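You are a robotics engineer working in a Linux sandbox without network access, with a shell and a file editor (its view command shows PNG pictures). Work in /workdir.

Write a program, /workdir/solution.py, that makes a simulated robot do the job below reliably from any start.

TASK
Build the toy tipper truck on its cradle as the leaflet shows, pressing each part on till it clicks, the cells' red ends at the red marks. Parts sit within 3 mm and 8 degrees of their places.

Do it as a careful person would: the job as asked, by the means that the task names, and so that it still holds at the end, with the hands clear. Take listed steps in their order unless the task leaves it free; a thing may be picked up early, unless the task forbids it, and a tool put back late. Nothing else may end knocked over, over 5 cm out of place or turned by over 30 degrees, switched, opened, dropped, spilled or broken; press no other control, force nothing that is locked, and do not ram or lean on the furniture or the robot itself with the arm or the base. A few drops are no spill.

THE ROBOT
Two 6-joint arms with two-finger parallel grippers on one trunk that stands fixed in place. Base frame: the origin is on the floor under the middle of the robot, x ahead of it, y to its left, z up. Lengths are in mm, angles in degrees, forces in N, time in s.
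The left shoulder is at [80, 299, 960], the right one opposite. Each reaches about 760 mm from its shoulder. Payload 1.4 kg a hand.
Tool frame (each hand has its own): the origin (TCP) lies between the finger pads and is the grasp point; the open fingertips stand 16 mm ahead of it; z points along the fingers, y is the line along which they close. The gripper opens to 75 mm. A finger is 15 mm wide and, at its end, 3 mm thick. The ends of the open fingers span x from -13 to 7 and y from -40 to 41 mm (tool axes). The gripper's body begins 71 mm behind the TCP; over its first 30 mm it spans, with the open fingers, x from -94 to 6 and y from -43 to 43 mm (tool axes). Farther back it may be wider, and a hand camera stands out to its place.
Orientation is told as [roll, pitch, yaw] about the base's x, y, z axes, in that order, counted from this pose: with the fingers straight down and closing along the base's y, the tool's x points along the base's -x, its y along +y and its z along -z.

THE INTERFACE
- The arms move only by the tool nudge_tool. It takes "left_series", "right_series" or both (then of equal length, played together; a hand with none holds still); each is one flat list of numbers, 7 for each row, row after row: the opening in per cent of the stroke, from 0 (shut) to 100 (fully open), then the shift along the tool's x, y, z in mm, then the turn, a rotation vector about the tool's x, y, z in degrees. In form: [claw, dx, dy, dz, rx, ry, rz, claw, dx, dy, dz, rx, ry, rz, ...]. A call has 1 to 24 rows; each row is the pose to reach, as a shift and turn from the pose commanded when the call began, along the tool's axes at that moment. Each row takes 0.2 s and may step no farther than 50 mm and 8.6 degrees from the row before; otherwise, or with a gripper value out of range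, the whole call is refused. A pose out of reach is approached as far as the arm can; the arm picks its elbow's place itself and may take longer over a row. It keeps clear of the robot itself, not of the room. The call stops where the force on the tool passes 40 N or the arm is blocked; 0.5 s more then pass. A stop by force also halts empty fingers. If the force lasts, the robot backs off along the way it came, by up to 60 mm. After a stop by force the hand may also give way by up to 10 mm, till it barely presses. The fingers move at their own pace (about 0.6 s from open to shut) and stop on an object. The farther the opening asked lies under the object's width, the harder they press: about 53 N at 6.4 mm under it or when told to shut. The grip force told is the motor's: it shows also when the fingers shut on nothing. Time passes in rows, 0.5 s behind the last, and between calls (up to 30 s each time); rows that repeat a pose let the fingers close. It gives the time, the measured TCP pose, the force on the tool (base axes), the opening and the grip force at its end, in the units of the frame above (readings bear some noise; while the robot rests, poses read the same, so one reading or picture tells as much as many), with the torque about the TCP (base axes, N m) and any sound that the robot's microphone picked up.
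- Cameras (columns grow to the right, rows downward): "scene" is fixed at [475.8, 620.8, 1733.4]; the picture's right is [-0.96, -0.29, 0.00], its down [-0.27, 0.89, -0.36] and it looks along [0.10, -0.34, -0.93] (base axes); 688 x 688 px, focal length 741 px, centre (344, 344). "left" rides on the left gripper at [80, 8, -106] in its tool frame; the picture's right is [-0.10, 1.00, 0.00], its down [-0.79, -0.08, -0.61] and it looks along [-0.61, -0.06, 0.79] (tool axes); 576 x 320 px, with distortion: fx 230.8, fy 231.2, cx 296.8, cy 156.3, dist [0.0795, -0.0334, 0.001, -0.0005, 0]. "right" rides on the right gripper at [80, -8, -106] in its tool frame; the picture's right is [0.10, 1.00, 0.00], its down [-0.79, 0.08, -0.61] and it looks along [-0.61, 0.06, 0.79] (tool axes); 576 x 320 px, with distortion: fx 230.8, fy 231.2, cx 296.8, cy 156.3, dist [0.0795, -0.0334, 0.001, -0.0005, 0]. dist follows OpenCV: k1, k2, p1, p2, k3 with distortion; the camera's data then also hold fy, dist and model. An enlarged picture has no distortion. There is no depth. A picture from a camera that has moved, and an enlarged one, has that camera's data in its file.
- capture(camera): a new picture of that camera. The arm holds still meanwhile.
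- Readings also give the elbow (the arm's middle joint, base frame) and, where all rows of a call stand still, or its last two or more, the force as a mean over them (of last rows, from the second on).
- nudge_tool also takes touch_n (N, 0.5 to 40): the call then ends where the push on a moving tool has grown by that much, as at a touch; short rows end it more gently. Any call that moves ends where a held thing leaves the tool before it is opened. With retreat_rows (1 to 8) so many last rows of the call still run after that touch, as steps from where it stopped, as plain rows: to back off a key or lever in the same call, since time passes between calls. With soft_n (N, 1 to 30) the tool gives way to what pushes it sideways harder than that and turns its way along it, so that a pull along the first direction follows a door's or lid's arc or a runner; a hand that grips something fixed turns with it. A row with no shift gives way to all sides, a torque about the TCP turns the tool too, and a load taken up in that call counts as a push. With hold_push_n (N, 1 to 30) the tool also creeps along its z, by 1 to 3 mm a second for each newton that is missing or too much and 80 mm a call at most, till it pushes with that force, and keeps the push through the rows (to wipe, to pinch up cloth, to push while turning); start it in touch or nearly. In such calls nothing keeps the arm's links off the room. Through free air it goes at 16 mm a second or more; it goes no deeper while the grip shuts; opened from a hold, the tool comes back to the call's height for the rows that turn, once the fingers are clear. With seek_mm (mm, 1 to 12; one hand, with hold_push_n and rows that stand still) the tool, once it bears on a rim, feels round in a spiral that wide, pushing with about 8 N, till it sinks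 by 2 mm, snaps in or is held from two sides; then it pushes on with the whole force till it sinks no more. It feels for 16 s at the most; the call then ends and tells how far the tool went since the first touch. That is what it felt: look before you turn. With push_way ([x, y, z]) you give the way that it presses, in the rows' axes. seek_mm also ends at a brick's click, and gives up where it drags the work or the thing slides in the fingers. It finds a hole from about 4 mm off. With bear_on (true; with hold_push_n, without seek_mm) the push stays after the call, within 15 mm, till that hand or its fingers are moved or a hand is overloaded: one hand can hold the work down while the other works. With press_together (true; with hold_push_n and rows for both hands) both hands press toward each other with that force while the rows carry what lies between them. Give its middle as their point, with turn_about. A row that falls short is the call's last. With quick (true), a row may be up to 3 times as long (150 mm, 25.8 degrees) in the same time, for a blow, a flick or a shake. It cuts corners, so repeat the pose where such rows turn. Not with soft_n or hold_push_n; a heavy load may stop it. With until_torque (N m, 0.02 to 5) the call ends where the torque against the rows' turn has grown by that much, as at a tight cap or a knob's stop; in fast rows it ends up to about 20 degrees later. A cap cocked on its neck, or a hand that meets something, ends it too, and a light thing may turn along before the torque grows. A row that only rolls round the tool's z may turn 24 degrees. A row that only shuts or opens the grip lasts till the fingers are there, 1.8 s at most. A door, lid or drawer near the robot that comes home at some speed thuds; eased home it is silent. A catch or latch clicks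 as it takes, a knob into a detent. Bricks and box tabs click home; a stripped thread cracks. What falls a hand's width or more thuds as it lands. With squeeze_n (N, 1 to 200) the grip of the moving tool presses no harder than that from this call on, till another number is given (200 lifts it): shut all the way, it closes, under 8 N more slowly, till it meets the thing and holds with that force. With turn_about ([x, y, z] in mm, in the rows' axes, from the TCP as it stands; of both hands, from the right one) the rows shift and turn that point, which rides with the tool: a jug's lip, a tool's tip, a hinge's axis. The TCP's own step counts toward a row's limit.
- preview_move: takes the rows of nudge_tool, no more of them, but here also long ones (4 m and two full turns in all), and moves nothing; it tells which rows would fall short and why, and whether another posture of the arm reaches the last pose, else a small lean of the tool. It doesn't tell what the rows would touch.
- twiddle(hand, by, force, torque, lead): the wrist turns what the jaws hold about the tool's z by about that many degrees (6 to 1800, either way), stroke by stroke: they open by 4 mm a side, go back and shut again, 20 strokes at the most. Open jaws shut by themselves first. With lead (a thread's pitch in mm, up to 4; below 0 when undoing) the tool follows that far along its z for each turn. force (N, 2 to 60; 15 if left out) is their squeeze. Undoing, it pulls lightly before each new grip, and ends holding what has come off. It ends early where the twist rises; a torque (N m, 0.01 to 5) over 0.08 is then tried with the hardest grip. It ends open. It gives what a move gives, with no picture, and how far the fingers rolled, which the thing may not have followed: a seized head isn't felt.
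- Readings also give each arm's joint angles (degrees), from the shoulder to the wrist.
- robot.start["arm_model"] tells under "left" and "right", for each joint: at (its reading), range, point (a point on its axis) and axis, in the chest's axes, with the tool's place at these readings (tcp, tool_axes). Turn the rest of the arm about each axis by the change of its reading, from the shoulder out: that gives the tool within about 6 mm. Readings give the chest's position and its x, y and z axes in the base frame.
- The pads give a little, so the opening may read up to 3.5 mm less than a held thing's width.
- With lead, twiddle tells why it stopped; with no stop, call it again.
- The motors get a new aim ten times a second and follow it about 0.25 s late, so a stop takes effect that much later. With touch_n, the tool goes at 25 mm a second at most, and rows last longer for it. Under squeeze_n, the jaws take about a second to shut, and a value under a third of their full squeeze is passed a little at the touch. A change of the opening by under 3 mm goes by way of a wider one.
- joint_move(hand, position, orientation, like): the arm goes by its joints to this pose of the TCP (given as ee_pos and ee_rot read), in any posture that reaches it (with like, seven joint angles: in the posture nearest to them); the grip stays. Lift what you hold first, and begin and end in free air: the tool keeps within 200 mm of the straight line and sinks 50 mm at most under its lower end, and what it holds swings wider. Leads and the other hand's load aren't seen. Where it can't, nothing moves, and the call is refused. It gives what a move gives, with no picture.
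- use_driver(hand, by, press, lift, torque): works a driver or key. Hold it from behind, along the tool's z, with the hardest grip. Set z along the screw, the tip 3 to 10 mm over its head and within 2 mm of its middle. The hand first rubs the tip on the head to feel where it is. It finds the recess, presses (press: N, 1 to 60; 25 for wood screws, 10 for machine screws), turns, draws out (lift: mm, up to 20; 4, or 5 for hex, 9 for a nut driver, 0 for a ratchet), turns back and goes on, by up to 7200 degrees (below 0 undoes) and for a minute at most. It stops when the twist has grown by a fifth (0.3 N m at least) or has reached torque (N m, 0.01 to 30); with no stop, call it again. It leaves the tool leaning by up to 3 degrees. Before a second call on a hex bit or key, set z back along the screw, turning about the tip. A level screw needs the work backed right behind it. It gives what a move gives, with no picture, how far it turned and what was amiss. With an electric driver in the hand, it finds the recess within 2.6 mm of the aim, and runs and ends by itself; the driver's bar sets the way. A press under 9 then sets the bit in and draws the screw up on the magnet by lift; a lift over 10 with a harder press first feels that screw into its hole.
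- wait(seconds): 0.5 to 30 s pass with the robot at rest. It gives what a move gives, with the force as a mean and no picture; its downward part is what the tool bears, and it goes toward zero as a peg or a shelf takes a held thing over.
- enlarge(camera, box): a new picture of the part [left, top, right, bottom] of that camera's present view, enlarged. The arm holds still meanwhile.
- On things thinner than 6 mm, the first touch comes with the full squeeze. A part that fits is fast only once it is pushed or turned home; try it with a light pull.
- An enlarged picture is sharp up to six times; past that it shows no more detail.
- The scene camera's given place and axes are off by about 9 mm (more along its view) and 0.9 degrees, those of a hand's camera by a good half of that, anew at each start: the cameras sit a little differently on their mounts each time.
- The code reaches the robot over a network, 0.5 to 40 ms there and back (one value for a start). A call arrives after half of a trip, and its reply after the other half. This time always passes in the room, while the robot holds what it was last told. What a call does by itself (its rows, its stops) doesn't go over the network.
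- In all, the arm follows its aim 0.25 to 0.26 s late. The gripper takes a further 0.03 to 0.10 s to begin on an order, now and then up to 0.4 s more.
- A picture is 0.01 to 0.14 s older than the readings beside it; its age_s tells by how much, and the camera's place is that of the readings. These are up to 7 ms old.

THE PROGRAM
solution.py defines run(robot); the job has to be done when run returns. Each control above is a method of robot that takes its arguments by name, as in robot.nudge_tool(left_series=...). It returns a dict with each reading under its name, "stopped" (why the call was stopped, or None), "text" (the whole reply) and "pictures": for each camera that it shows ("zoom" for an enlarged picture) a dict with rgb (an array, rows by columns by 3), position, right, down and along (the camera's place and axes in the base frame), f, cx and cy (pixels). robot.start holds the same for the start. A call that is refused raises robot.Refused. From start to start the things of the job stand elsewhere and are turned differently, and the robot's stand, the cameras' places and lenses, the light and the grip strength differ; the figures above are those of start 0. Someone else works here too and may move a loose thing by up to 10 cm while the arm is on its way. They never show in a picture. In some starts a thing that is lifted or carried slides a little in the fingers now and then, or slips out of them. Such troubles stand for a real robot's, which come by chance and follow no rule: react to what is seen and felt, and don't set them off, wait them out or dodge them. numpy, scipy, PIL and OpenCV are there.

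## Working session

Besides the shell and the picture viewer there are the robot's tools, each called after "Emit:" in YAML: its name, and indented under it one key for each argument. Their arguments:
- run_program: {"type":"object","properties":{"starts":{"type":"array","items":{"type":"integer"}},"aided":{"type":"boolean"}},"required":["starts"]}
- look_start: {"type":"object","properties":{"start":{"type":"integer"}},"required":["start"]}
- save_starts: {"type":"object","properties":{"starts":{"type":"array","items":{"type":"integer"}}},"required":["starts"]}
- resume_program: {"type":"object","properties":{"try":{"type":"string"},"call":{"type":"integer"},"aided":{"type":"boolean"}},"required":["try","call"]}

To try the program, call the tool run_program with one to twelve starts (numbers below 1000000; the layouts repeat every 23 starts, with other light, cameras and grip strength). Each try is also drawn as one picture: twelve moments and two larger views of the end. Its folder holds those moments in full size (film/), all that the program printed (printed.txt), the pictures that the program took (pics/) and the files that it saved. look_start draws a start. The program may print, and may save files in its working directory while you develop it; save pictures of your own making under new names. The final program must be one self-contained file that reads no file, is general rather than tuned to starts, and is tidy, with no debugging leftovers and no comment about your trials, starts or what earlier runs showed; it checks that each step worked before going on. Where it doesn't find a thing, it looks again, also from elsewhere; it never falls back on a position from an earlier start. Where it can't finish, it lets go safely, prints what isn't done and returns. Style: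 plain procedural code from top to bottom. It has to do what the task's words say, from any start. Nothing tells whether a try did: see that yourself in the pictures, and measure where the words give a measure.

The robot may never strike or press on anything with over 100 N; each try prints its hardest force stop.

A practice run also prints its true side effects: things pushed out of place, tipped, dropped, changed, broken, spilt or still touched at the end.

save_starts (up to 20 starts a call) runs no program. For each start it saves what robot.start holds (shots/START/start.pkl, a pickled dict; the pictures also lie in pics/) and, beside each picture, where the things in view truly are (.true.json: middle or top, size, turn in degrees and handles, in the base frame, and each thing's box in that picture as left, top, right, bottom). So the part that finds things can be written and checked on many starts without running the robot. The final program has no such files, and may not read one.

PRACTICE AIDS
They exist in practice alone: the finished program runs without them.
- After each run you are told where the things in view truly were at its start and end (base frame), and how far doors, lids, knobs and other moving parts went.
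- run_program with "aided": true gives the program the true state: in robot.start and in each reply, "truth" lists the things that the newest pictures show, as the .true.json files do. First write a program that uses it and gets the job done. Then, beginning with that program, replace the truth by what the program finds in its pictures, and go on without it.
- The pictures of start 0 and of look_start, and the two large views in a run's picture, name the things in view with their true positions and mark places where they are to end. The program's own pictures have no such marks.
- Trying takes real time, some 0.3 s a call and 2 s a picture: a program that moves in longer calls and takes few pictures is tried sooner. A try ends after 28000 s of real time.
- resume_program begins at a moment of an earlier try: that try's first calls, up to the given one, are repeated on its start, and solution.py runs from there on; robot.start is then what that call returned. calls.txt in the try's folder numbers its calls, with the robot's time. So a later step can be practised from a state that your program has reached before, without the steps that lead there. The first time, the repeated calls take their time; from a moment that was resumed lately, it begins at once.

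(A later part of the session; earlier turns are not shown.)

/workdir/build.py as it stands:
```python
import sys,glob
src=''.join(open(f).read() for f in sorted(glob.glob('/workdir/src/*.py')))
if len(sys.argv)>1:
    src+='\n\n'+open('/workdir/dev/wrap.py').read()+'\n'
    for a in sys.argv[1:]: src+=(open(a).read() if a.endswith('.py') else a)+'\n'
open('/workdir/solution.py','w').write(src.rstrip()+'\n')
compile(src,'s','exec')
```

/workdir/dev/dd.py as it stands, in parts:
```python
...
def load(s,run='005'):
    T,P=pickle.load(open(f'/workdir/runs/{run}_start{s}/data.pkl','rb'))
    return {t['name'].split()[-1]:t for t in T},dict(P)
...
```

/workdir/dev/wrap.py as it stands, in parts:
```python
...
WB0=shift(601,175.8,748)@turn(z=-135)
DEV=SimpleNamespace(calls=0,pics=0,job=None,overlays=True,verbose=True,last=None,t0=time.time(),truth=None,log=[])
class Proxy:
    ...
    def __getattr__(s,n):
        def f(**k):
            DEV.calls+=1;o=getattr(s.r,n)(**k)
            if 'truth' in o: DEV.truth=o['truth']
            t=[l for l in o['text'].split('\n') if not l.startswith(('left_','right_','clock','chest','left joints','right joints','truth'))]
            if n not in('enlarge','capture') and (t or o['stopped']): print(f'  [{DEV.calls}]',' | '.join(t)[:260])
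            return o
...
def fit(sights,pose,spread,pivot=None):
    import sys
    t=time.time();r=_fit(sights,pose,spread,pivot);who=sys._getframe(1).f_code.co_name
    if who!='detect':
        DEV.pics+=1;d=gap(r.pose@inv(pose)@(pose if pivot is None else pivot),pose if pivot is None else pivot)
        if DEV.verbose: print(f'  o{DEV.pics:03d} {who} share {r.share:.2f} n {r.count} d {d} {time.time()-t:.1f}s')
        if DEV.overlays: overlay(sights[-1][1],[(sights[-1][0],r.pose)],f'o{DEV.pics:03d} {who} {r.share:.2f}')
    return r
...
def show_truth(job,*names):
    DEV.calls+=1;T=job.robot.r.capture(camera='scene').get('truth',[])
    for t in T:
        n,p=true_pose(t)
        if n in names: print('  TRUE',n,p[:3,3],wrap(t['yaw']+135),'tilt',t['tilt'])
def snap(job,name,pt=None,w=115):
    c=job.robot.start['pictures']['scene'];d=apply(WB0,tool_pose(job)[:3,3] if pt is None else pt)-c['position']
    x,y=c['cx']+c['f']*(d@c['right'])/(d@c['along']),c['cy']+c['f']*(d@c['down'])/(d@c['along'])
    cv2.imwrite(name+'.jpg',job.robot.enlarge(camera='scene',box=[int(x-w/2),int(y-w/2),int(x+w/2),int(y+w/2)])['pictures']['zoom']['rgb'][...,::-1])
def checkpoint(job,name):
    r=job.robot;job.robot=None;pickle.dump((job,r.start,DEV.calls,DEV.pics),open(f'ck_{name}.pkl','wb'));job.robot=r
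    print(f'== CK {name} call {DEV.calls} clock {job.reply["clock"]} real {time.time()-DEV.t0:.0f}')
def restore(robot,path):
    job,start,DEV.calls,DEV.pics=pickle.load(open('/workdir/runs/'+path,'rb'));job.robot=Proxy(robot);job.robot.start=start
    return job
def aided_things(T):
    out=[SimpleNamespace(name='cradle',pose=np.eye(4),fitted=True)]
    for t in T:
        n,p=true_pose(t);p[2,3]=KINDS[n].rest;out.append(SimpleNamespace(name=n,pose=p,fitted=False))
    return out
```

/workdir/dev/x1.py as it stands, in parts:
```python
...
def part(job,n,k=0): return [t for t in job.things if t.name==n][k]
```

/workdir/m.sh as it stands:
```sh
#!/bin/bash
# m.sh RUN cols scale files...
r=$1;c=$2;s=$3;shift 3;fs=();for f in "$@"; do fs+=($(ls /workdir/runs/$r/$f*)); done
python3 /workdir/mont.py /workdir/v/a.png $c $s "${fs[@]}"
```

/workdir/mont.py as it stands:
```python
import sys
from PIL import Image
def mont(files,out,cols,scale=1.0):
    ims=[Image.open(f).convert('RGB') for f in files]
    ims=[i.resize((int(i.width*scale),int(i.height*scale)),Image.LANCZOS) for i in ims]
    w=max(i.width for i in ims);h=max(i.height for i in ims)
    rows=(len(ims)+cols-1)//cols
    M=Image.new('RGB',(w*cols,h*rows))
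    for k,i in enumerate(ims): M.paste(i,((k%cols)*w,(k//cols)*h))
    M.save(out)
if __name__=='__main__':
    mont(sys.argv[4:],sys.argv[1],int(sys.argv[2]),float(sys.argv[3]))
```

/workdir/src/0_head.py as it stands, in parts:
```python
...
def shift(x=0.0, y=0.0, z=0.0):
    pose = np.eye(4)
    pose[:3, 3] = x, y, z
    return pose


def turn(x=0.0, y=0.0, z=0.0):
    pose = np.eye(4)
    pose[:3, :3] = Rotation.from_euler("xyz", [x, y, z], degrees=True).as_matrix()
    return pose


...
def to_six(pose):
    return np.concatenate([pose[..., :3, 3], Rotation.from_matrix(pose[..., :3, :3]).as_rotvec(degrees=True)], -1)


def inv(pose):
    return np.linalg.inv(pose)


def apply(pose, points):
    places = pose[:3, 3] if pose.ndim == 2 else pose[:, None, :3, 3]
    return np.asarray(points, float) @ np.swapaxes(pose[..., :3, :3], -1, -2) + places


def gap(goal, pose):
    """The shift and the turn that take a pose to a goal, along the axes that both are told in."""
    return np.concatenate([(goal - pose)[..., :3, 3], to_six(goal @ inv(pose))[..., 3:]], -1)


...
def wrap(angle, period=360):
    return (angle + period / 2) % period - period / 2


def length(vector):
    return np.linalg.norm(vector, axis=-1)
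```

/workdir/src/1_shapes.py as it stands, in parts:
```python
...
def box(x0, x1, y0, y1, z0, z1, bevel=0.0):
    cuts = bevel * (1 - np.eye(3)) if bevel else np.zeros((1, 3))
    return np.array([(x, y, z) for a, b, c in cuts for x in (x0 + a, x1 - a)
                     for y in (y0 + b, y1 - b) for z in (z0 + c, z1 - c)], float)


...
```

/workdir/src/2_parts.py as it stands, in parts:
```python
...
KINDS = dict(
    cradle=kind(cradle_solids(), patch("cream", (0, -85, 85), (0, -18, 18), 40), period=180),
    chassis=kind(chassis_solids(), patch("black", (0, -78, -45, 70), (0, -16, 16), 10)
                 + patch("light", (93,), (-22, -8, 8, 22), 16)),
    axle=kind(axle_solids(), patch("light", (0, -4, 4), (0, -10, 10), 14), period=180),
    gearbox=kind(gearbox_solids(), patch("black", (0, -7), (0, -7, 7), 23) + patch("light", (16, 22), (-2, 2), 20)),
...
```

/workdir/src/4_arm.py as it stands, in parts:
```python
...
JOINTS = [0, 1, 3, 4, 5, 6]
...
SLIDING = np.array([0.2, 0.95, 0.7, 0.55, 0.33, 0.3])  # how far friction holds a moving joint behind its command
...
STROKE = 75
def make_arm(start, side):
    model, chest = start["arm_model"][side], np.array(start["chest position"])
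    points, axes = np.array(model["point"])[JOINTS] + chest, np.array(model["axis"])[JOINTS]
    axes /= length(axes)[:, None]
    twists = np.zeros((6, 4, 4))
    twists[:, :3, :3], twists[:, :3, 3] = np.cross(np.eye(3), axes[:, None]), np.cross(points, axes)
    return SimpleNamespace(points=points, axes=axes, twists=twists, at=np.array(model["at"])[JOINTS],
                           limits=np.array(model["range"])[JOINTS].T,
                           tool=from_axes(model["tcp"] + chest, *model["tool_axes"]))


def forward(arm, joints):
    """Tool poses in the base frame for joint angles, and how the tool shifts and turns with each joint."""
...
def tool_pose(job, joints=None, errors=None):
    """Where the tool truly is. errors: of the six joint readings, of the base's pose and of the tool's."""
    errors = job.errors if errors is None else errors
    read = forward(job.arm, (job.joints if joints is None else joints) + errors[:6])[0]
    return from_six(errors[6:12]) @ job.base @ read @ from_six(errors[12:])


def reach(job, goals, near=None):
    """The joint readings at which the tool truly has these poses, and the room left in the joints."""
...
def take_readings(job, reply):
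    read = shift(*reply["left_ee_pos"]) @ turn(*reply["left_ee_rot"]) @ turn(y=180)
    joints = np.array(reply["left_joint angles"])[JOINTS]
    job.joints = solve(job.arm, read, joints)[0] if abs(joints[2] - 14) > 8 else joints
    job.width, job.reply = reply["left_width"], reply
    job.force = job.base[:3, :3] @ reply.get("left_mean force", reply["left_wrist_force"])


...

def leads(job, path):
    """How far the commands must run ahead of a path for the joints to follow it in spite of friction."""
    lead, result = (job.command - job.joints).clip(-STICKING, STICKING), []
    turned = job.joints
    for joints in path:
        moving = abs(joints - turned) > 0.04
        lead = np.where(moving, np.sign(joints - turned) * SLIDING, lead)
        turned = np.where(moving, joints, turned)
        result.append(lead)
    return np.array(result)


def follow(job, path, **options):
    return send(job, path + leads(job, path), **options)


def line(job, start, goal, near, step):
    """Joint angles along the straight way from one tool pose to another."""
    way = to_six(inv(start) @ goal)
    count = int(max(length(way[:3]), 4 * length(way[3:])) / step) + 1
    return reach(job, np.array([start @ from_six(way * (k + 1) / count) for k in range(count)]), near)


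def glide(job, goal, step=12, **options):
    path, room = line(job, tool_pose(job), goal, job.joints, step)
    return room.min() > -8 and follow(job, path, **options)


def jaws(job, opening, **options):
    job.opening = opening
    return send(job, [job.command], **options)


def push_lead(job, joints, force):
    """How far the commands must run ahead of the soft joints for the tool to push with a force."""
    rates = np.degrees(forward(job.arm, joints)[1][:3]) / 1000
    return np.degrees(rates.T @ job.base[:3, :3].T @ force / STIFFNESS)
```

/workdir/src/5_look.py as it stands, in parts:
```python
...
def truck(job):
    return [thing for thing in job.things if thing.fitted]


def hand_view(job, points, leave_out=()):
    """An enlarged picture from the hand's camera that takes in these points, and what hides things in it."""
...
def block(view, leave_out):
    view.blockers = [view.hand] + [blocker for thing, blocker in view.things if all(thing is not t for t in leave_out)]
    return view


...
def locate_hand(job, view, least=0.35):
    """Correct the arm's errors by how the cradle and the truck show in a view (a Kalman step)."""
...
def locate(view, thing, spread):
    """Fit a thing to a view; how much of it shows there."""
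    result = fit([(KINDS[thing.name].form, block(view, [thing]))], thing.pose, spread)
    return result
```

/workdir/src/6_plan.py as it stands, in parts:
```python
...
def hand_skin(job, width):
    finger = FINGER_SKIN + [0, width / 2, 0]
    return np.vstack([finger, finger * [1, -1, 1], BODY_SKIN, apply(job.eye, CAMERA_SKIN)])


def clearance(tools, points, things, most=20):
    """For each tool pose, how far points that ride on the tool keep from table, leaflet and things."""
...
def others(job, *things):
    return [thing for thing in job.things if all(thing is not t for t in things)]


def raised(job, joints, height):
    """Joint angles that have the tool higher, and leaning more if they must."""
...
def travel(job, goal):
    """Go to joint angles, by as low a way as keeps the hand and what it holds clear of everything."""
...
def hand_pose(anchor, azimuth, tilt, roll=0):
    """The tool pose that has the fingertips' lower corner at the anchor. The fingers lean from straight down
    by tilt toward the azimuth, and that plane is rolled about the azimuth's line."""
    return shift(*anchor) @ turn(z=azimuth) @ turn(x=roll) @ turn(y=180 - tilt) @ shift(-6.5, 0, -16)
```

View /workdir/v/a.png

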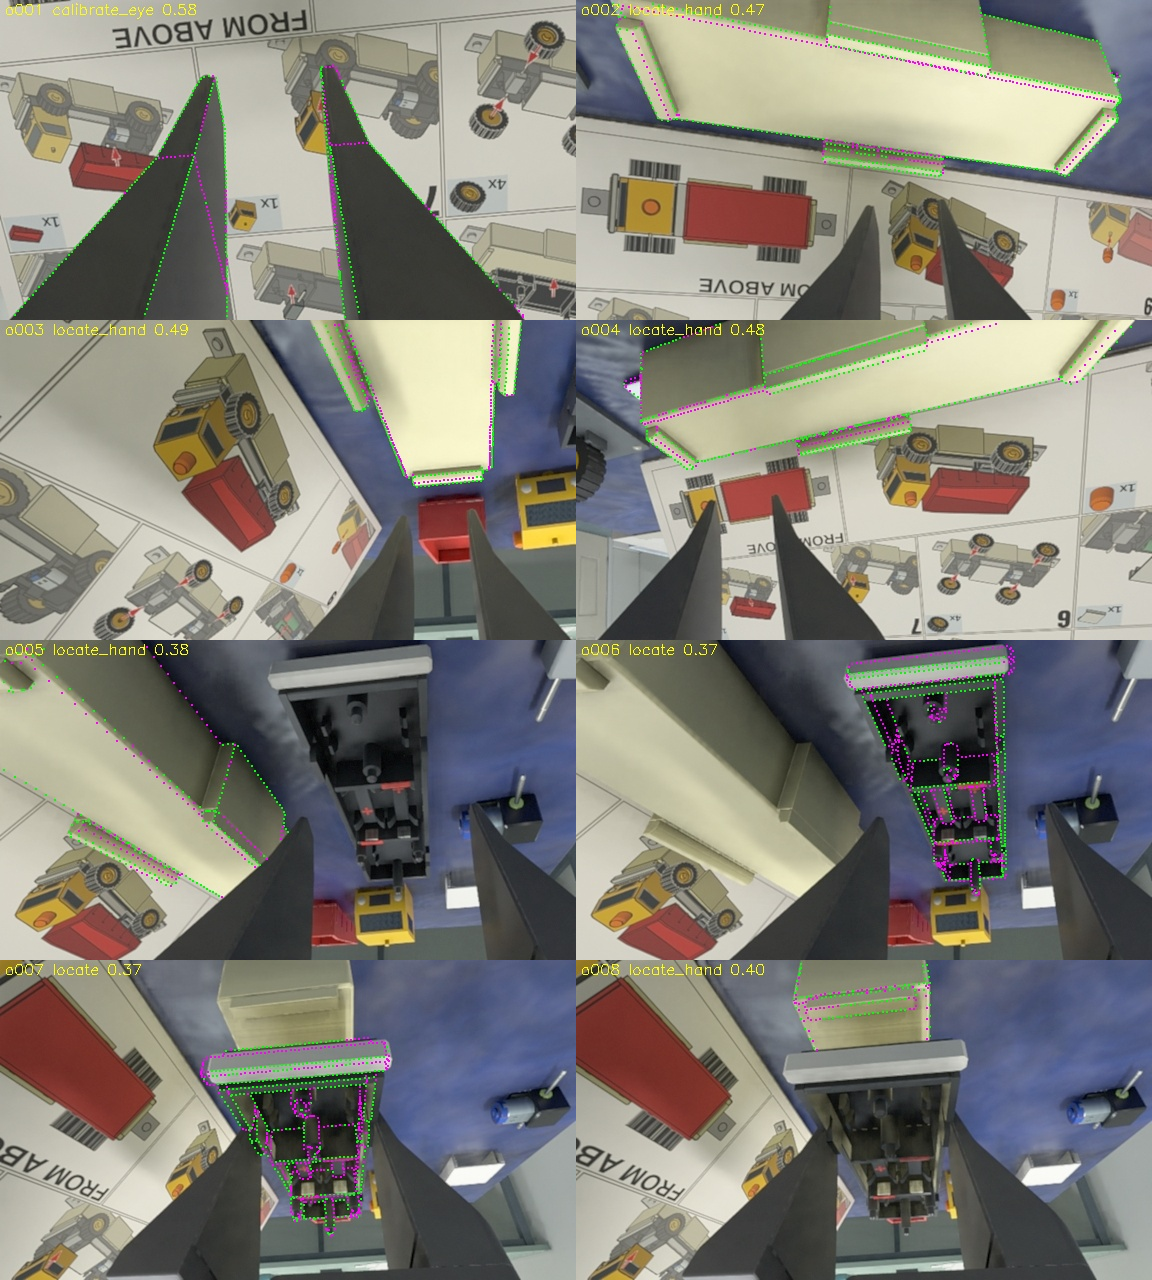

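```bash
cd /workdir; grep '\[[0-9]*\] ' runs/011_start0/printed.txt | head; cat >> src/6_plan.py <<'E'
def grips(name):
    """Ways to hold a kind of thing: the tool's pose in its frame, the width between the pads and a demerit."""
    def ways(width, anchors, azimuths, tilts, best, rolls=(0,), demerit=0.0):
        return [(hand_pose(anchor, 0, 0, 0) @ inv(hand_pose((0, 0, 0), 0, 0)) @ np.eye(4), width, 0) for anchor in ()] + [
            (turn(z=azimuth) @ hand_pose((-back, side, height), 0, tilt, roll), width, demerit + abs(tilt - best) / 25 + k / 5)
            for k, (back, side, height) in enumerate(anchors) for azimuth in azimuths for tilt in tilts for roll in rolls]

    if name == "chassis":
        return ways(53, [(50, 0, 6)], [180], range(10, 55, 5), 22) + ways(53, [(10, 0, 6)], [0], range(0, 50, 10), 20, demerit=1)
    if name == "axle":
        return ways(30, [(7, 0, 7)], [0, 180], range(10, 55, 5), 25)
    if name == "gearbox":
        return ways(26, [(-1, 0, 12.5), (3, 0, 12.5)], [180], range(0, 60, 5), 35) + ways(26, [(6, 0, 12.5)], [0], range(0, 50, 10), 20)
    if name == "cell":
        return ways(14, [(5, 0, -3.5)], [0, 180], range(-10, 50, 5), 20)
    if name == "cover":
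        return ways(54, [(0, 0, 9)], [0, 180], range(10, 60, 5), 30)
    if name == "wheel":
        return ways(44, [(back, 0, -4) for back in (4, 0, 8)], [90, -90], range(10, 60, 5), 20)
    if name == "cab":
        return ways(52, [(4, 0, 32)], [180, 0], range(10, 65, 5), 30)
    if name == "bed":
        return ways(58, [(back, 0, 14) for back in (20, 35, 50)], [180], range(10, 65, 5), 30)
    return ways(16, [(3, 0, 4)], range(0, 360, 15), range(10, 65, 5), 20)


def rate(job, thing, tools, widths, spare, way=(0, 0, -1), force=0):
    """A mark in mm for how well the hand can hold a thing at these tool poses, having come along a way."""
    joints, room = reach(job, tools)
    for k in np.flatnonzero(room > 0):
        pushing = joints[k] + push_lead(job, joints[k], force * np.array(way))
        room[k] = min(room[k], (pushing - job.arm.limits[0]).min(), (job.arm.limits[1] - pushing).min())
    marks = np.minimum(room, 8)
    for width in set(widths):
        some = np.flatnonzero((widths == width) & (room > 0))
        for back in (0, 14) if len(some) else ():
            points = hand_skin(job, min(width + spare, STROKE))
            marks[some] = np.minimum(marks[some], clearance(shift(*-back * np.array(way)) @ tools[some], points, others(job, thing), 8))
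    return marks


E
cat > dev/x3.py <<'E'
DOWN=np.array([0,0,-1.])
_send=send
def send(job,commands,**o):
    q0=job.joints.copy();c0=job.command.copy();r=_send(job,commands,**o)
    DEV.log.append((q0,c0,np.array(commands),job.joints.copy(),job.command.copy(),job.force.copy(),job.held.name if job.held else None));return r
def choose(job,thing,seats,way=DOWN,force=20,pose=None):
    G=grips(thing.name);poses=np.array([g[0] for g in G]);W=np.array([g[1] for g in G]);D=np.array([g[2] for g in G])
    a=rate(job,thing,(thing.pose if pose is None else pose)@poses,W,12);best=[]
    for seat in seats:
        b=rate(job,thing,seat@poses,W,4,way,force);m=np.minimum(np.minimum(a,b),3.5)+.05*(a+b)-D;k=m.argmax();best.append((m[k],k,seat,a[k],b[k]))
    m,k,seat,a,b=max(best,key=lambda x:x[0]);print('choose',thing.name,round(m,1),'pick',round(a,1),'seat',round(b,1),'N',apply(poses[k],[6.5,0,16]),'z',poses[k][:3,2].round(2)*100)
    return poses[k],W[k],seat
def body(thing,pose=None,pad=0):
    K=KINDS[thing.name];return apply(thing.pose if pose is None else pose,box(*np.c_[K.low-pad,K.high+pad].ravel()))
def pick(job,thing,G,w,squeeze=50):
    job.opening=min(w+16,STROKE);K=KINDS[thing.name]
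    up=K.high[2]-apply(G,[6.5,0,16])[2]
    travel(job,raised(job,reach(job,thing.pose@G)[0],up+22))
    r=locate(hand_view(job,body(thing,pad=12)),thing,(6,6,2,.5,.5,4*(K.period>1)));thing.pose=r.pose
    for z in (up+5,0):
        g=shift(z=z)@thing.pose@G;glide(job,g,5);print('  pick miss',gap(g,tool_pose(job)))
    before=tool_pose(job)
    jaws(job,0,squeeze_n=squeeze);print('  width',job.width,job.reply['left_grip_force'],gap(before,tool_pose(job)))
    job.held=thing;job.in_hand=inv(tool_pose(job))@thing.pose;job.in_hand[1,3]=inv(G)[1,3]
    follow(job,[raised(job,job.joints,25)])
def hover(job,thing,seat,way,depth):
    travel(job,reach(job,shift(*-way*(depth+14))@seat@inv(job.in_hand))[0])
    locate_hand(job,hand_view(job,np.vstack([body(t) for t in truck(job)])),.25)
    v=hand_view(job,np.vstack([body(thing,pad=8),body(thing,seat,8)]))
    r=fit([(KINDS[thing.name].form,block(v,[thing]))],thing.pose,(2,.6,2,1,3,1),tool_pose(job));job.in_hand=inv(tool_pose(job))@r.pose;thing.pose=r.pose
    locate_hand(job,v,.25)
def insert(job,thing,seat,way,depth,forces=(0,4,8,12,16,20,25),extra=(0,0,0)):
    g=seat@inv(job.in_hand)
    for d in (depth+9,depth+2):
        h=shift(*-way*d)@g;glide(job,h,4);print('  ins miss',gap(h,tool_pose(job)),job.force)
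    path=line(job,h,g,job.joints,3)[0];q=path[-1];L=leads(job,path)[-1];follow(job,path);print('  at',gap(g,tool_pose(job)),job.force)
    for F in forces[1:]:
        if 'click' in job.heard: break
        send(job,[q+L+push_lead(job,q,F*(way+extra))]);print('  F',F,gap(g,tool_pose(job)),job.force,job.width)
def let_go(job,thing,seat,spare=6):
    send(job,[job.joints]);print('  unload',to_six(inv(seat)@tool_pose(job)@job.in_hand),job.force)
    jaws(job,job.width+spare);job.held=None;thing.pose=seat
    glide(job,shift(z=18)@tool_pose(job),6);job.opening=STROKE;follow(job,[raised(job,job.joints,15)])
def verify(job,thing,seat):
    locate_hand(job,hand_view(job,np.vstack([body(t) for t in truck(job)])),.25)
    v=hand_view(job,body(thing,pad=15));r=locate(v,thing,(2,2,2.5,2,2,2));thing.pose=r.pose;thing.fitted=True
    print('  SEAT',thing.name,to_six(inv(part(job,'chassis').pose)@r.pose) if thing.name!='chassis' else to_six(r.pose));show_truth(job,thing.name)
def mount(job,thing,seats,depth,way=DOWN,**k):
    G,w,seat=choose(job,thing,seats,way);pick(job,thing,G,w);hover(job,thing,seat,way,depth);checkpoint(job,thing.name+'_hover')
    insert(job,thing,seat,way,depth,**k);snap(job,'s_'+thing.name);let_go(job,thing,seat);verify(job,thing,seat);checkpoint(job,thing.name)
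    pickle.dump(DEV.log,open('log.pkl','wb'))
def put(job,thing,pose):
    G,w,seat=choose(job,thing,[pose],force=0);pick(job,thing,G,w)
    travel(job,reach(job,shift(z=20)@pose@inv(job.in_hand))[0]);insert(job,thing,pose,DOWN,4,(0,3));let_go(job,thing,pose,12)
E
sed -i "s/        n,p=true_pose(t)\$/        if t['name'].split()[-1] not in KINDS: continue\n        n,p=true_pose(t)/; s/        n,p=true_pose(t);p\[2,3\]/        if t['name'].split()[-1] not in KINDS: continue\n        n,p=true_pose(t);p[2,3]/" dev/wrap.py
cat > dev/r.py <<'E'
def run(robot):
    job=restore(robot,'011_start0/ck_cal.pkl')
    c=part(job,'chassis');mount(job,c,[shift(z=40.2)],8,forces=(0,5))
    mount(job,part(job,'axle'),[c.pose@shift(60,0,3)@turn(z=a) for a in (0,180)],12)
    g=part(job,'gearbox');put(job,g,shift(-20,-120,0)@turn(z=10));checkpoint(job,'staged')
    mount(job,g,[c.pose@shift(-62,0,3)],12)
E
python3 build.py dev/x1.py dev/x3.py dev/r.py
```

```text
(no output)
```

Emit:
resume_program:
  try: "011_start0"
  call: 17
  aided: true

```text
start 0: the program ran to its end; ended at 167 s after 100 calls; force stops 0; side effects: tk chassis is still touched; picture: runs/012_start0/film.png
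truly, at the start (base frame, mm): truck chassis middle [546.0, 263.0, 765.0], turned -135.0 degrees; drive gearbox middle [512.0, 330.0, 759.0], turned -40.0 degrees; front axle middle [423.0, 254.0, 755.0], turned -51.0 degrees; truck wheel middle [439.0, 73.0, 776.0], turned -135.0 degrees; truck wheel middle [382.0, 17.0, 776.0], turned -135.0 degrees; truck wheel middle [482.0, 30.0, 776.0], turned -135.0 degrees; truck wheel middle [425.0, -26.0, 776.0], turned -135.0 degrees; pen cell middle [365.0, 169.0, 761.0], turned -135.0 degrees; pen cell middle [393.0, 142.0, 761.0], turned -135.0 degrees; battery cover middle [600.0, 417.0, 758.0], turned -133.0 degrees; truck cab middle [681.0, 368.0, 776.0], turned -128.0 degrees; roof beacon middle [770.0, 439.0, 756.0], turned -136.0 degrees; tipper bed middle [786.0, 354.0, 769.0], turned -135.0 degrees
truly, at the end (base frame, mm): truck chassis middle [590.0, 181.0, 812.0], turned -133.0 degrees; drive gearbox middle [626.0, 220.0, 809.0], turned -133.0 degrees; front axle middle [551.0, 139.0, 807.0], turned 46.0 degrees; truck wheel middle [439.0, 73.0, 776.0], turned -135.0 degrees; truck wheel middle [382.0, 17.0, 776.0], turned -135.0 degrees; truck wheel middle [482.0, 30.0, 776.0], turned -135.0 degrees; truck wheel middle [425.0, -26.0, 776.0], turned -135.0 degrees; pen cell middle [365.0, 169.0, 761.0], turned -135.0 degrees; pen cell middle [393.0, 142.0, 761.0], turned -135.0 degrees; battery cover middle [600.0, 417.0, 758.0], turned -133.0 degrees; truck cab middle [681.0, 368.0, 776.0], turned -128.0 degrees; roof beacon middle [770.0, 439.0, 756.0], turned -136.0 degrees; tipper bed middle [786.0, 354.0, 769.0], turned -135.0 degrees; truck leaflet middle [748.0, 79.0, 881.0], turned -136.0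 degrees; toy motor middle [788.0, -67.0, 758.0], turned -151.0 degrees; toy motor middle [770.0, -107.0, 790.0], turned -166.0 degrees
1] 1.2s
  o016 locate share 0.42 n 253 d [-1.1  1.7  0.2  0.8 -1.3 -0.1] 1.2s
  SEAT axle [ 58.9   1.7   3.5  -2.   -1.2 179.7]
  TRUE axle [60.  -5.1 48. ] -179.0 tilt 8
== CK axle call 71 clock 100.5 real 193
choose gearbox 0.4 pick 8.0 seat 0.8 N [-6.   0.  12.5] z [   0.    0. -100.]
  o017 locate share 0.36 n 353 d [ 0.8 -1.8 -0.6 -0.  -0.   0.3] 1.1s
  pick miss [-0.5  1.4  2.5  0.1  0.1 -0.2]
  pick miss [-3.2  1.3  2.9  0.5  0.6  0.3]
  width 24.8 52.9 [ 0.4  0.2 -0.2  0.  -0.1  0.1]
  ins miss [-1.4  0.9  3.  -0.   0.1  0.1] [-0.1 -0.5 -0.3]
  ins miss [ 0.1 -0.4  1.9 -0.1 -0.1 -0. ] [ 0.8 -1.3 -0.9]
  at [-0.9  1.   1.   0.2 -0.1  0.4] [ 0.6 -0.3  3.8]
  F 3 [-0.7  1.4  1.5  0.2  0.1  0.4] [0.4 0.8 7.7] 24.8
  unload [-0.9 -2.  -0.3 -0.1  0.1 -0.3] [-0.1  0.6  1.6]
== CK staged call 88 clock 127.8 real 236
choose gearbox 1.9 pick 8.0 seat 2.0 N [-1.   0.  12.5] z [-77.   0. -64.]
  o018 locate share 0.36 n 389 d [ 2.1  4.   0.8 -0.1 -0.3 -0.6] 1.2s
  pick miss [ 0.7 -1.8  0.6 -0.2 -0.2  0.1]
  pick miss [-0.6  2.2  4.1 -0.1  0.3  0. ]
  width 25.0 53.0 [-0.3  0.8  0.3  0.2  0.1 -0.1]
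  o019 locate_hand share 0.20 n 408 d [-2.2 -2.6  1.7 -0.2  0.1  0.2] 0.6s
  o020 hover share 0.38 n 294 d [-2.1 -0.4 -0.2  0.4  0.3 -1.1] 0.8s
  o021 locate_hand share 0.28 n 627 d [-3.1 -2.8  1.6 -0.2  0.2  0.2] 0.4s
== CK gearbox_hover call 101 clock 150.3 real 281
  ins miss [-1.9 -1.7 -1.  -0.5  0.1  1.2] [-0.6  2.1 -1.4]
  ins miss [-0.4  2.2  4.5  0.3  0.3  0. ] [-0.1  0.6  0. ]
  at [ 0.9 -0.9 -3.1 -0.6 -0.6 -0.2] [-0.3 -1.1 -0.6]
  [104] heard: snap
  F 4 [-1.  -0.1 -0.2 -0.3  0.2 -0.2] [ 1.1 -4.   1.7] 25.0
  F 8 [-1.4 -0.1  1.9 -0.4 -0.1 -0.3] [ 1.8 -0.4  5.9] 25.0
  F 12 [-1.3 -0.1  2.4 -0.6 -0.1 -0.5] [ 0.   0.1 10.3] 25.0
  F 16 [-2.3  0.6  4.3 -0.5  0.1 -0.5] [-0.  -1.3 12.1] 25.0
  F 20 [-3.5  0.4  5.6 -0.4  0.3 -0.4] [ 2.2 -3.7 16.4] 25.0
  [109] stops so far: 1 | stopped in row 1 (left hand): the arm was blocked; the commanded pose is now the measured one
  F 25 [ 2.   0.7  0.3 -0.6 -2.2 -1.2] [ 0.6 -0.2  3.1] 25.0
  [111] stops so far: 1
  unload [-2.8 -0.3  0.1  0.6  1.9  1.4] [-0.4 -0.8  2.4]
  [112] stops so far: 1
  [113] stops so far: 1
  [114] stops so far: 1
  o022 locate_hand share 0.22 n 544 d [-0.7 -1.2 -0.2 -0.1 -0.   0.1] 0.8s
  o023 locate share 0.37 n 170 d [-1.6 -5.8  2.7  0.3  1.5 -0.2] 1.0s
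  SEAT gearbox [-63.5  -6.1   5.    0.3   1.6  -0. ]
  TRUE gearbox [-59.8 -14.   49.5] 2.0 tilt 8
== CK gearbox call 117 clock 164.7 real 323
```

```bash
cd /workdir; head -52 runs/012_start0/printed.txt; ./m.sh 012_start0 3 0.7 s_chassis s_axle s_gearbox o012 o013 o014 o016 o020 o022
```

```text
choose chassis 4.1 pick 6.0 seat 7.1 N [50. -0.  6.] z [-34.   0. -94.]
  o005 locate share 0.34 n 844 d [ 0.8  0.7 -1.4 -0.5 -0.1 -0.2] 1.2s
  pick miss [-0.7  0.8  3.4  0.5  0.   0.1]
  pick miss [-1.2  2.3  3.   0.4  0.2  0.1]
  width 53.3 53.2 [-0.2 -0.1  0.5 -0.1  0.1  0. ]
  o006 locate_hand share 0.45 n 221 d [ 0.4  0.7  1.7  0.1  0.1 -0. ] 0.7s
  o007 hover share 0.38 n 906 d [ 0.9  0.4  1.6 -0.2 -0.6 -0.5] 1.1s
  o008 locate_hand share 0.50 n 188 d [-0.   0.1  0.3 -0.  -0.1 -0. ] 0.3s
== CK chassis_hover call 29 clock 50.8 real 76
  ins miss [-1.1  1.5  4.1  0.4  0.3 -0.1] [-0.6  1.8 -0.8]
  ins miss [-1.2  2.2  3.6  0.2  0.1  0.4] [-1.8  3.  -0.7]
  at [-1.3  2.9 -4.7  0.7 -0.5  0.1] [0.3 3.  6.3]
  F 5 [-1.7  3.  -3.5  0.9 -0.4  0.1] [ 0.8 -0.4  8.1] 53.3
  unload [ 1.1 -3.3  5.7 -0.9  0.7 -0.2] [-0.3  2.5  2. ]
  o009 locate_hand share 0.53 n 201 d [-0.1 -0.3 -1.2 -0.1 -0.1 -0.1] 0.5s
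  o010 locate share 0.31 n 879 d [ 3.7 -4.1  4.3 -7.4 -2.1 -0.3] 1.4s
  SEAT chassis [ 3.7 -4.1 44.5 -7.4 -2.1 -0.3]
  TRUE chassis [-1.  -2.3 43. ] 0.0 tilt 8
== CK chassis call 41 clock 61.8 real 106
choose axle 1.4 pick 7.0 seat 1.2 N [-7.  0.  7.] z [ 50.   0. -87.]
  o011 locate share 0.56 n 300 d [ 0.4 -0.6 -1.1 -0.3 -0.   1. ] 0.8s
  pick miss [-3.1  2.6  3.3  0.6  0.2  0.2]
  pick miss [ 0.7 -0.4  1.3 -0.2 -0.1 -0.2]
  width 28.8 53.2 [ 1.  -1.8  0.1 -0.3  0.1  0.1]
  o012 locate_hand share 0.37 n 903 d [ 0.8 -0.7  0.  -0.2  0.2 -0.2] 0.7s
  o013 hover share 0.50 n 257 d [-0.5  0.5  1.4  0.  -1.   0.2] 0.9s
  o014 locate_hand share 0.41 n 1146 d [ 0.4 -0.1  0.3 -0.1  0.  -0.1] 0.7s
== CK axle_hover call 54 clock 84.6 real 149
  ins miss [ 0.5  0.8  0.1 -0.3 -0.1 -0.1] [-1.6  0.8 -0.4]
  ins miss [ 2.2 -4.5 -4.1 -1.4 -0.6 -0. ] [-0.1  0.6  1.1]
  at [ 0.   0.4 -4.1  0.1 -0.3  0. ] [ 1.  -1.3  0.9]
  F 4 [-0.4  0.6 -2.2 -0.  -0.3  0.1] [0.3 1.3 3.4] 28.8
  F 8 [-1.5  1.1 -1.1  0.  -0.   0.1] [-0.9  2.1  6.8] 28.8
  F 12 [-2.7  0.7 -0.   0.1  0.2 -0.1] [-0.5  0.8  9.2] 28.8
  F 16 [-2.  -0.6  4.6 -0.2  0.1 -0.3] [ 0.3  1.  12.6] 29.1
  F 20 [-1.6  0.1  5.4  0.   0.3 -0.3] [-1.  1. 17.] 29.1
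  F 25 [-2.7  0.5  6.9 -0.3  0.2 -0.3] [-0.8  0.1 21.3] 29.1
  unload [-0.3 -1.1 -2.1 -0.8 -0.5  0.4] [0.6 0.1 2. ]
  o015 locate_hand share 0.30 n 1082 d [ 0.  -1.3 -1.9 -0.3 -0.   0.1] 1.2s
  o016 locate share 0.42 n 253 d [-1.1  1.7  0.2  0.8 -1.3 -0.1] 1.2s
  SEAT axle [ 58.9   1.7   3.5  -2.   -1.2 179.7]
  TRUE axle [60.  -5.1 48. ] -179.0 tilt 8
== CK axle call 71 clock 100.5 real 193
choose gearbox 0.4 pick 8.0 seat 0.8 N [-6.   0.  12.5] z [   0.    0. -100.]
  o017 locate share 0.36 n 353 d [ 0.8 -1.8 -0.6 -0.  -0.   0.3] 1.1s
  pick miss [-0.5  1.4  2.5  0.1  0.1 -0.2]
  pick miss [-3.2  1.3  2.9  0.5  0.6  0.3]
  width 24.8 52.9 [ 0.4  0.2 -0.2  0.  -0.1  0.1]
  ins miss [-1.4  0.9  3.  -0.   0.1  0.1] [-0.1 -0.5 -0.3]
  ins miss [ 0.1 -0.4  1.9 -0.1 -0.1 -0. ] [ 0.8 -1.3 -0.9]
  at [-0.9  1.   1.   0.2 -0.1  0.4] [ 0.6 -0.3  3.8]
  F 3 [-0.7  1.4  1.5  0.2  0.1  0.4] [0.4 0.8 7.7] 24.8
```

View /workdir/v/a.png

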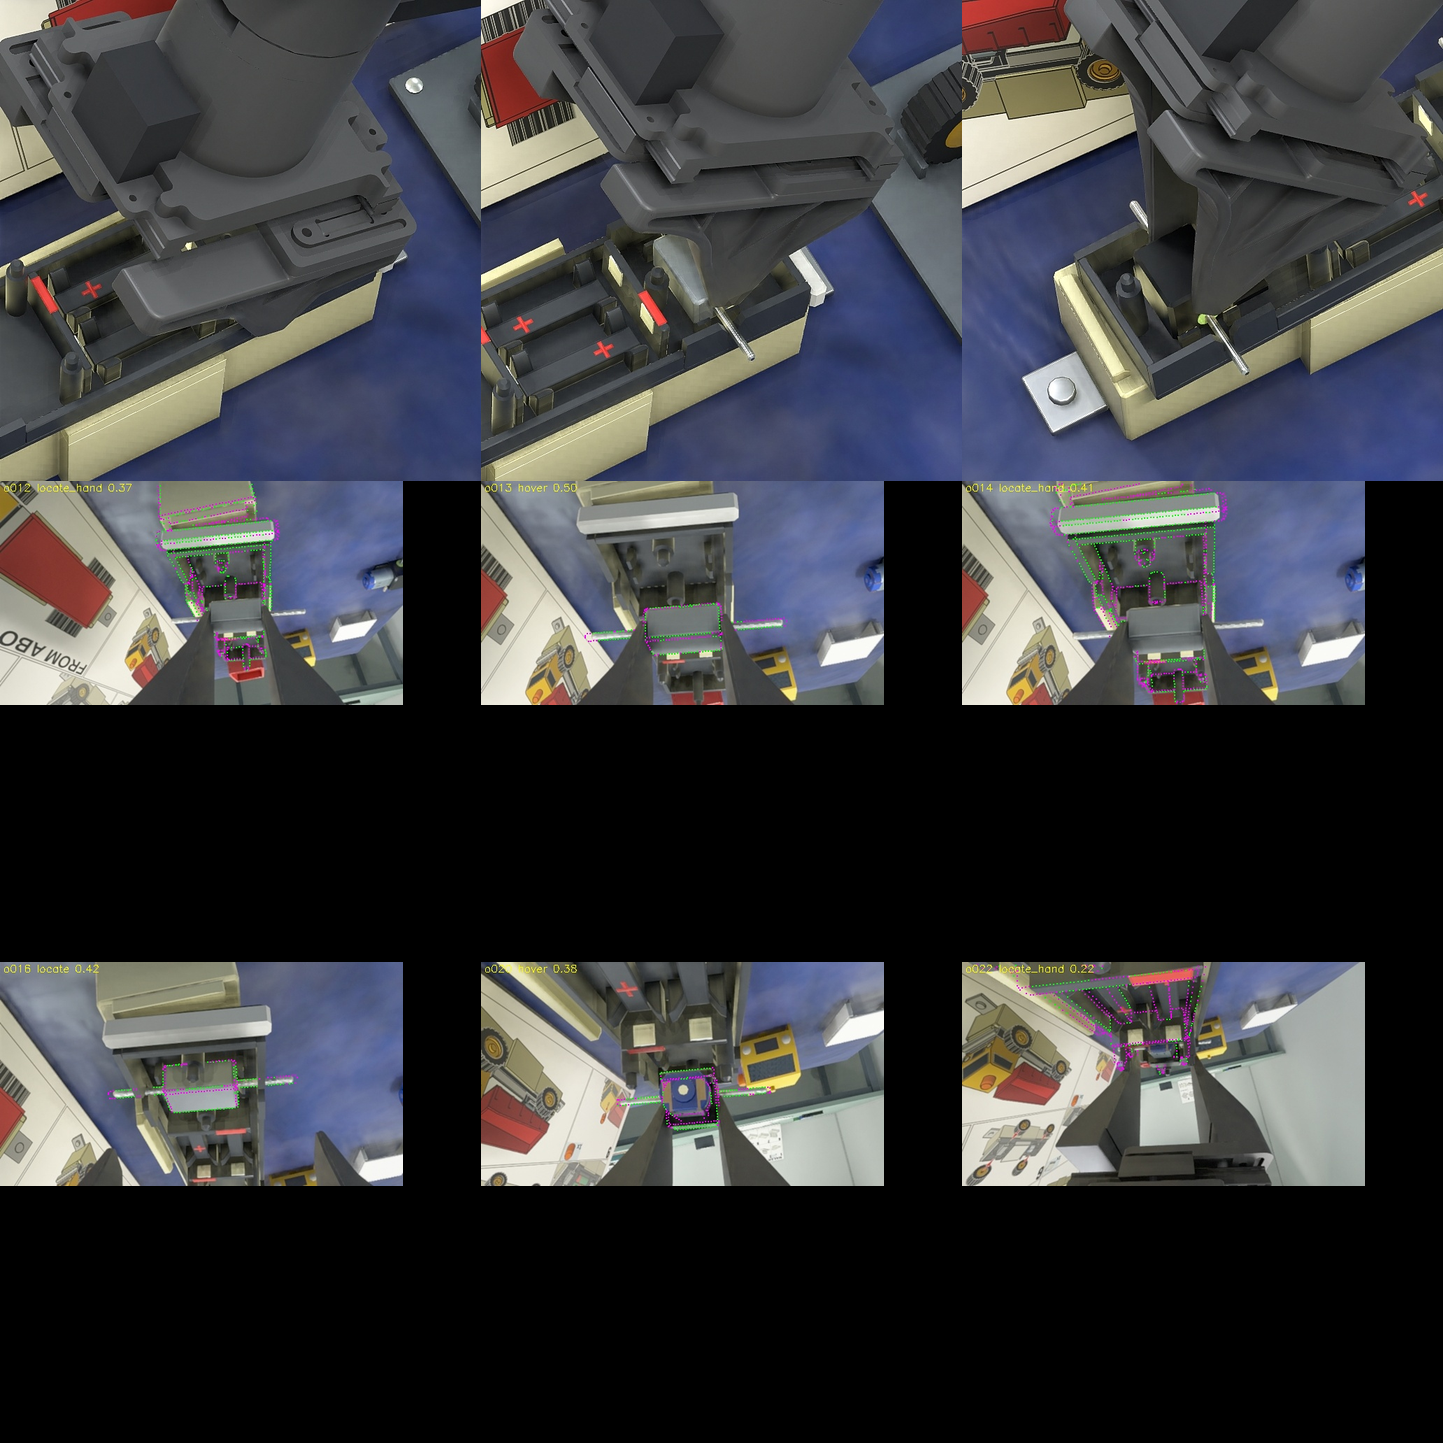

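```bash
cd /workdir; python3 - <<'E'
import pickle,numpy as np
np.set_printoptions(suppress=True,precision=2,linewidth=220,formatter={'float':lambda x:f'{x:6.2f}'})
L=pickle.load(open('runs/012_start0/log.pkl','rb'))
for q0,c0,C,q,c,F,h in L[:62]:
    if abs(F[2])>4.5: continue
    print(f'{len(C):2d}',q-q0,c-q,'q',q[1:4].round().astype(int).tolist(),(h or '')[:2])
E
```

```text
 8 [  2.28   4.34  -5.07  17.45  46.75  98.11] [  0.18   0.55  -0.21   0.05   0.48   0.12] q [43, 81, 45] 
 4 [  0.28   2.14   1.20  -2.90   0.55  -0.27] [  0.10   0.50   0.69  -0.50   0.10  -0.28] q [46, 82, 42] 
 6 [ -0.12   3.19   2.36  -5.56  -0.24  -0.12] [ -0.17   0.78   0.29  -0.36  -0.31  -0.14] q [49, 84, 36] 
 1 [ -0.02   0.02   0.09  -0.14  -0.14  -0.03] [ -0.14   0.76   0.20  -0.22  -0.17  -0.10] q [49, 84, 36] 
 1 [ -0.25  -2.60  -1.34   4.42  -0.28  -0.11] [  0.10  -1.08  -0.67   0.17   0.11  -0.01] q [46, 83, 41] ch
 2 [  0.08  -2.69  -2.56   5.59  -0.01  -0.02] [  0.01  -1.09  -0.47   0.11   0.11   0.01] q [44, 81, 46] ch
14 [  8.67  24.51 -54.13  31.92   1.41   9.06] [  0.23   0.90  -1.74   0.66   0.57   0.41] q [68, 26, 78] ch
 3 [  0.01  -1.79  10.74  -9.30   0.16   0.38] [  0.26  -1.14  -0.41   0.14   0.42   0.04] q [66, 37, 69] ch
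 2 [  0.12  -0.78   2.01  -1.71   0.44   0.35] [  0.20  -1.11   0.13  -0.31   0.45   0.20] q [65, 39, 67] ch
 1 [  0.00  -0.81   3.08  -2.69   0.03  -0.50] [  0.20  -0.19  -1.59   0.89   0.41   0.10] q [65, 42, 64] ch
 1 [  0.04  -0.29   0.22  -0.08   0.26  -0.10] [ -0.04   0.29  -0.22   0.08  -0.26   0.10] q [65, 42, 65] ch
 1 [ -0.03  -0.00   0.05  -0.06  -0.00  -0.04] [ -0.00   0.30  -0.27   0.14  -0.26   0.14] q [65, 42, 65] ch
 3 [ -0.03  -0.47  -3.39   3.89  -0.21   0.07] [  0.01  -0.85  -0.68   0.40  -0.04   0.06] q [65, 38, 69] 
 1 [ -0.02   1.66  -6.53   5.26  -0.03  -0.08] [  0.03  -0.52   2.03  -1.12  -0.01   0.13] q [66, 32, 74] 
24 [-18.72 -48.37  89.51 -53.37 -41.79 -109.25] [ -0.29  -0.56   0.39  -0.36  -0.36  -0.29] q [18, 121, 21] 
 2 [ -0.26   4.87   2.57  -6.69  -0.13  -0.07] [ -0.01   0.88   0.12  -0.39  -0.26  -0.20] q [23, 124, 14] 
 4 [  0.59   2.87   1.32  -4.37   0.99   1.21] [  0.01   0.77   0.10  -0.33   0.07   0.39] q [26, 125, 10] 
 2 [ -0.24   2.19  -0.04  -2.90  -0.29   0.23] [ -0.14   0.68  -0.75  -0.04  -0.30   0.17] q [28, 125, 7] 
 1 [ -0.05   0.29  -0.38  -0.06  -0.30   0.01] [ -0.09   0.39  -0.37   0.02  -0.01   0.16] q [28, 125, 7] 
 1 [  0.01  -4.81  -1.12   5.70  -0.06   0.10] [ -0.12  -0.41  -0.73   0.29   0.05   0.05] q [23, 124, 12] ax
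24 [ 23.75  34.98 -88.35  64.26  51.74 110.76] [  0.30   1.44  -2.11   1.32   0.66   0.53] q [58, 35, 77] ax
 5 [ -0.21  12.26 -11.75   5.35  -0.35  -0.07] [ -0.02   2.22  -2.64   1.14  -0.17  -0.11] q [71, 24, 82] ax
 3 [  0.60  -3.40   8.99  -6.15   1.38   0.12] [  0.28   0.17  -1.55   0.85   0.31   0.29] q [67, 33, 76] ax
 2 [  0.03   0.12   0.42  -1.78   0.00  -0.02] [  0.25   1.70  -1.28   0.79   0.28   0.30] q [67, 33, 74] ax
 5 [  0.14   0.37   2.47  -1.34   0.33   0.08] [  0.11  -0.63   0.95  -1.10  -0.07   0.24] q [68, 36, 73] ax
 1 [  0.03  -0.39   1.18  -0.89  -0.04  -0.02] [  0.08   1.17   0.48  -0.22  -1.17   0.40] q [67, 37, 72] ax
 1 [ -0.01  -0.73   0.49  -0.48   0.56   0.00] [  0.01   0.73  -0.49   0.48  -0.56  -0.00] q [66, 39, 70] ax
 1 [ -0.11   0.08  -0.29   0.51   0.01   0.05] [  0.11   0.65  -0.21  -0.03  -0.58  -0.05] q [67, 39, 70] ax
 4 [  0.06   0.12  -5.36   5.08   0.03   0.07] [  0.05  -1.25   0.92  -0.62  -0.53  -0.13] q [67, 34, 75] 
 1 [ -0.04   1.00  -4.60   4.10  -0.42  -0.12] [  0.08   0.75  -1.09   0.64  -0.08  -0.01] q [68, 29, 79] 
 5 [  0.11 -12.08  17.61 -11.23   0.50   0.07] [  0.24  -1.13   0.40  -0.29   0.36   0.34] q [56, 47, 68] 
11 [-26.03   0.54  16.37  -5.64 -30.39 -107.83] [ -0.14   0.37   0.15   0.01  -0.24  -0.25] q [56, 63, 62] 
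 3 [ -0.11   0.47   2.24  -3.11   0.17   0.38] [ -0.13   0.91   0.17  -0.12   0.26   0.20] q [57, 65, 59] 
 3 [  0.23   1.67   0.69  -1.73  -0.12  -0.26] [  0.04   0.66   0.45  -0.78  -0.28  -0.14] q [58, 66, 58] 
 1 [ -0.01  -0.07   0.10  -0.09   0.08  -0.11] [  0.06   0.73   0.36  -0.69  -0.36  -0.02] q [58, 66, 57] 
 1 [ -0.10  -2.04  -1.98   4.35  -0.24  -0.09] [  0.14  -1.19  -0.32   0.07  -0.12   0.05] q [56, 64, 62] ge
 6 [  8.93  -5.60  12.48  -7.52   0.94 -76.37] [  0.37  -1.22   0.28  -0.08   0.12  -0.17] q [51, 77, 54] ge
 2 [  0.20   0.40   0.79  -1.37  -0.31   0.09] [  0.17   0.98  -0.51   0.17  -0.22   0.34] q [51, 77, 53] ge
 2 [  0.00   0.92  -0.24  -0.86   0.13   0.10] [  0.14   0.78  -0.87  -0.07   0.30   0.24] q [52, 77, 52] ge
 3 [  0.04   0.36   0.59  -0.70   0.14  -0.35] [  0.08   1.05   0.22  -0.30   0.14  -0.00] q [52, 78, 51] ge
 1 [ -0.13  -0.22   0.15  -0.11   0.13  -0.03] [  0.13   0.22  -0.15   0.11  -0.13   0.03] q [52, 78, 51] ge
 1 [  0.07   0.01   0.05  -0.19   0.04   0.07] [  0.06   0.21  -0.20   0.30  -0.18  -0.04] q [52, 78, 51] ge
 4 [ -0.08  -1.76  -1.39   3.29  -0.04  -0.08] [  0.13  -1.06  -0.25   0.08  -0.13   0.03] q [50, 76, 54] 
 1 [  0.05  -1.46  -0.25   0.19  -0.10   0.03] [  0.08  -1.16  -0.00  -0.11  -0.03  -0.00] q [49, 76, 55] 
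13 [  7.43 -11.85  20.79 -29.68  45.51 178.98] [  0.19  -0.73   0.18  -0.22   0.44   0.08] q [37, 97, 25] 
 2 [  0.20   4.14   1.74  -4.99   0.23  -0.31] [  0.00   0.63   0.11  -0.48   0.21  -0.19] q [41, 99, 20] 
 3 [  0.23   2.41  -1.07  -2.31  -0.37  -0.17] [  0.15   0.66  -0.42  -0.29  -0.38  -0.23] q [44, 98, 18] 
 4 [ -0.21   2.04   1.40  -3.21  -0.37  -0.04] [ -0.03   0.78  -0.07   0.43  -0.01   0.42] q [46, 99, 14] 
 1 [ -0.02   0.07  -0.14   0.44   0.03   0.12] [ -0.01   0.71   0.07  -0.01  -0.04   0.30] q [46, 99, 15] 
 1 [  0.13  -3.68  -0.59   4.40  -0.06   0.05] [ -0.16  -0.73  -0.70   0.19   0.02   0.23] q [42, 98, 19] ge
 2 [ -0.07  -4.10  -1.16   5.07   0.04  -0.05] [ -0.11  -0.58  -0.99   0.64  -0.02   0.26] q [38, 97, 24] ge
13 [  2.28  22.35 -56.34  28.24  -1.02 -11.05] [  0.16   1.22  -1.59   0.64   0.06  -0.15] q [60, 41, 53] ge
 4 [ -0.22  12.64 -13.11   6.42  -0.57   0.66] [ -0.23   0.84  -0.86   0.43  -0.29   0.02] q [73, 28, 59] ge
 3 [ -0.22   2.28  -1.93   1.20   0.48   1.08] [ -0.10   2.21  -4.15   2.41   0.50   0.42] q [75, 26, 60] ge
```

```bash
cd /workdir; python3 - <<'E'
s=open('src/4_arm.py').read()
s=s.replace('''    model, chest = start["arm_model"][side], np.array(start["chest position"])
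''','''    model = start["arm_model"][side]
    chest = np.subtract(start[side + "_ee_pos"], model["tcp"])
''')
s=s.replace('''def leads(''','''def jump(job, joints):
    """Go to joint angles through free air. Afterwards the commanded pose is known exactly."""
    pose = forward(job.arm, joints)[0] @ turn(y=180)
    angles = Rotation.from_matrix(pose[:3, :3]).as_euler("xyz", degrees=True)
    take_readings(job, job.robot.joint_move(hand="left", position=pose[:3, 3].tolist(), orientation=angles.tolist(),
                                            like=np.insert(joints, 2, 0).tolist()))
    job.command = joints


def leads(''')
open('src/4_arm.py','w').write(s)
s=open('dev/wrap.py').read()
s=s.replace("'left joints','right joints','truth')","'left joints','right joints','truth','stops so far')").replace("print(f'  [{DEV.calls}]',' | '.join(t)[:260])","print(f'  [{DEV.calls}]',(' | '.join(t) or o['stopped'])[:260])")
open('dev/wrap.py','w').write(s)
E
cat > dev/r.py <<'E'
def run(robot):
    robot=Proxy(robot);arm=make_arm(robot.start,'left');np.set_printoptions(precision=2)
    job=SimpleNamespace(robot=robot,arm=arm,base=inv(WB0),errors=np.zeros(18),opening=40,held=None,in_hand=None,things=[])
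    take_readings(job,robot.start);job.command=job.joints;rng=np.random.default_rng(0);out={}
    r=robot.start;R=shift(*r['right_ee_pos'])@turn(*r['right_ee_rot'])@turn(y=180);d=to_six(inv(R)@shift(260,-250,1020)@turn(y=180))
    robot.nudge_tool(right_series=[float(x) for k in range(1,8) for x in [100,*d*k/7]])
    jump(job,reach(job,hand_pose((30,-60,160),120,40))[0]);print(job.joints,job.command-job.joints,np.array(job.reply['left_joint angles'])[JOINTS]-job.joints)
    for name,p in (('A',hand_pose((30,0,95),180,38)),):
        q0=reach(job,p)[0];follow(job,[q0]);print(q0,job.command-job.joints,np.array(job.reply['left_joint angles'])[JOINTS]-job.joints)
        for j in (0,2,3,4,1):
            for amp,n in ((1.5,1),(3,1),(2,3)):
                rows=[]
                for t in range(8):
                    s=1 if t<5 else -1
                    a=job.joints.copy();c=a.copy();c[j]=q0[j]+rng.uniform(-.4,.4)+s*SLIDING[j];b=c.copy();b[j]-=s*(amp*(.6 if j<2 else 1)+2*SLIDING[j])
                    send(job,[b,b]+list(np.linspace(b,c,n+1)[1:]));rows.append(np.r_[(c-job.joints)[j],length(np.delete(gap(tool_pose(job),tool_pose(job,np.where(np.arange(6)==j,job.joints,a))),[3,4,5]))])
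                rows=np.array(rows);print(j+1,amp,n,rows[:,0],'other',rows[:,1].max().round(2))
E
python3 build.py dev/r.py
```

```text
(no output)
```

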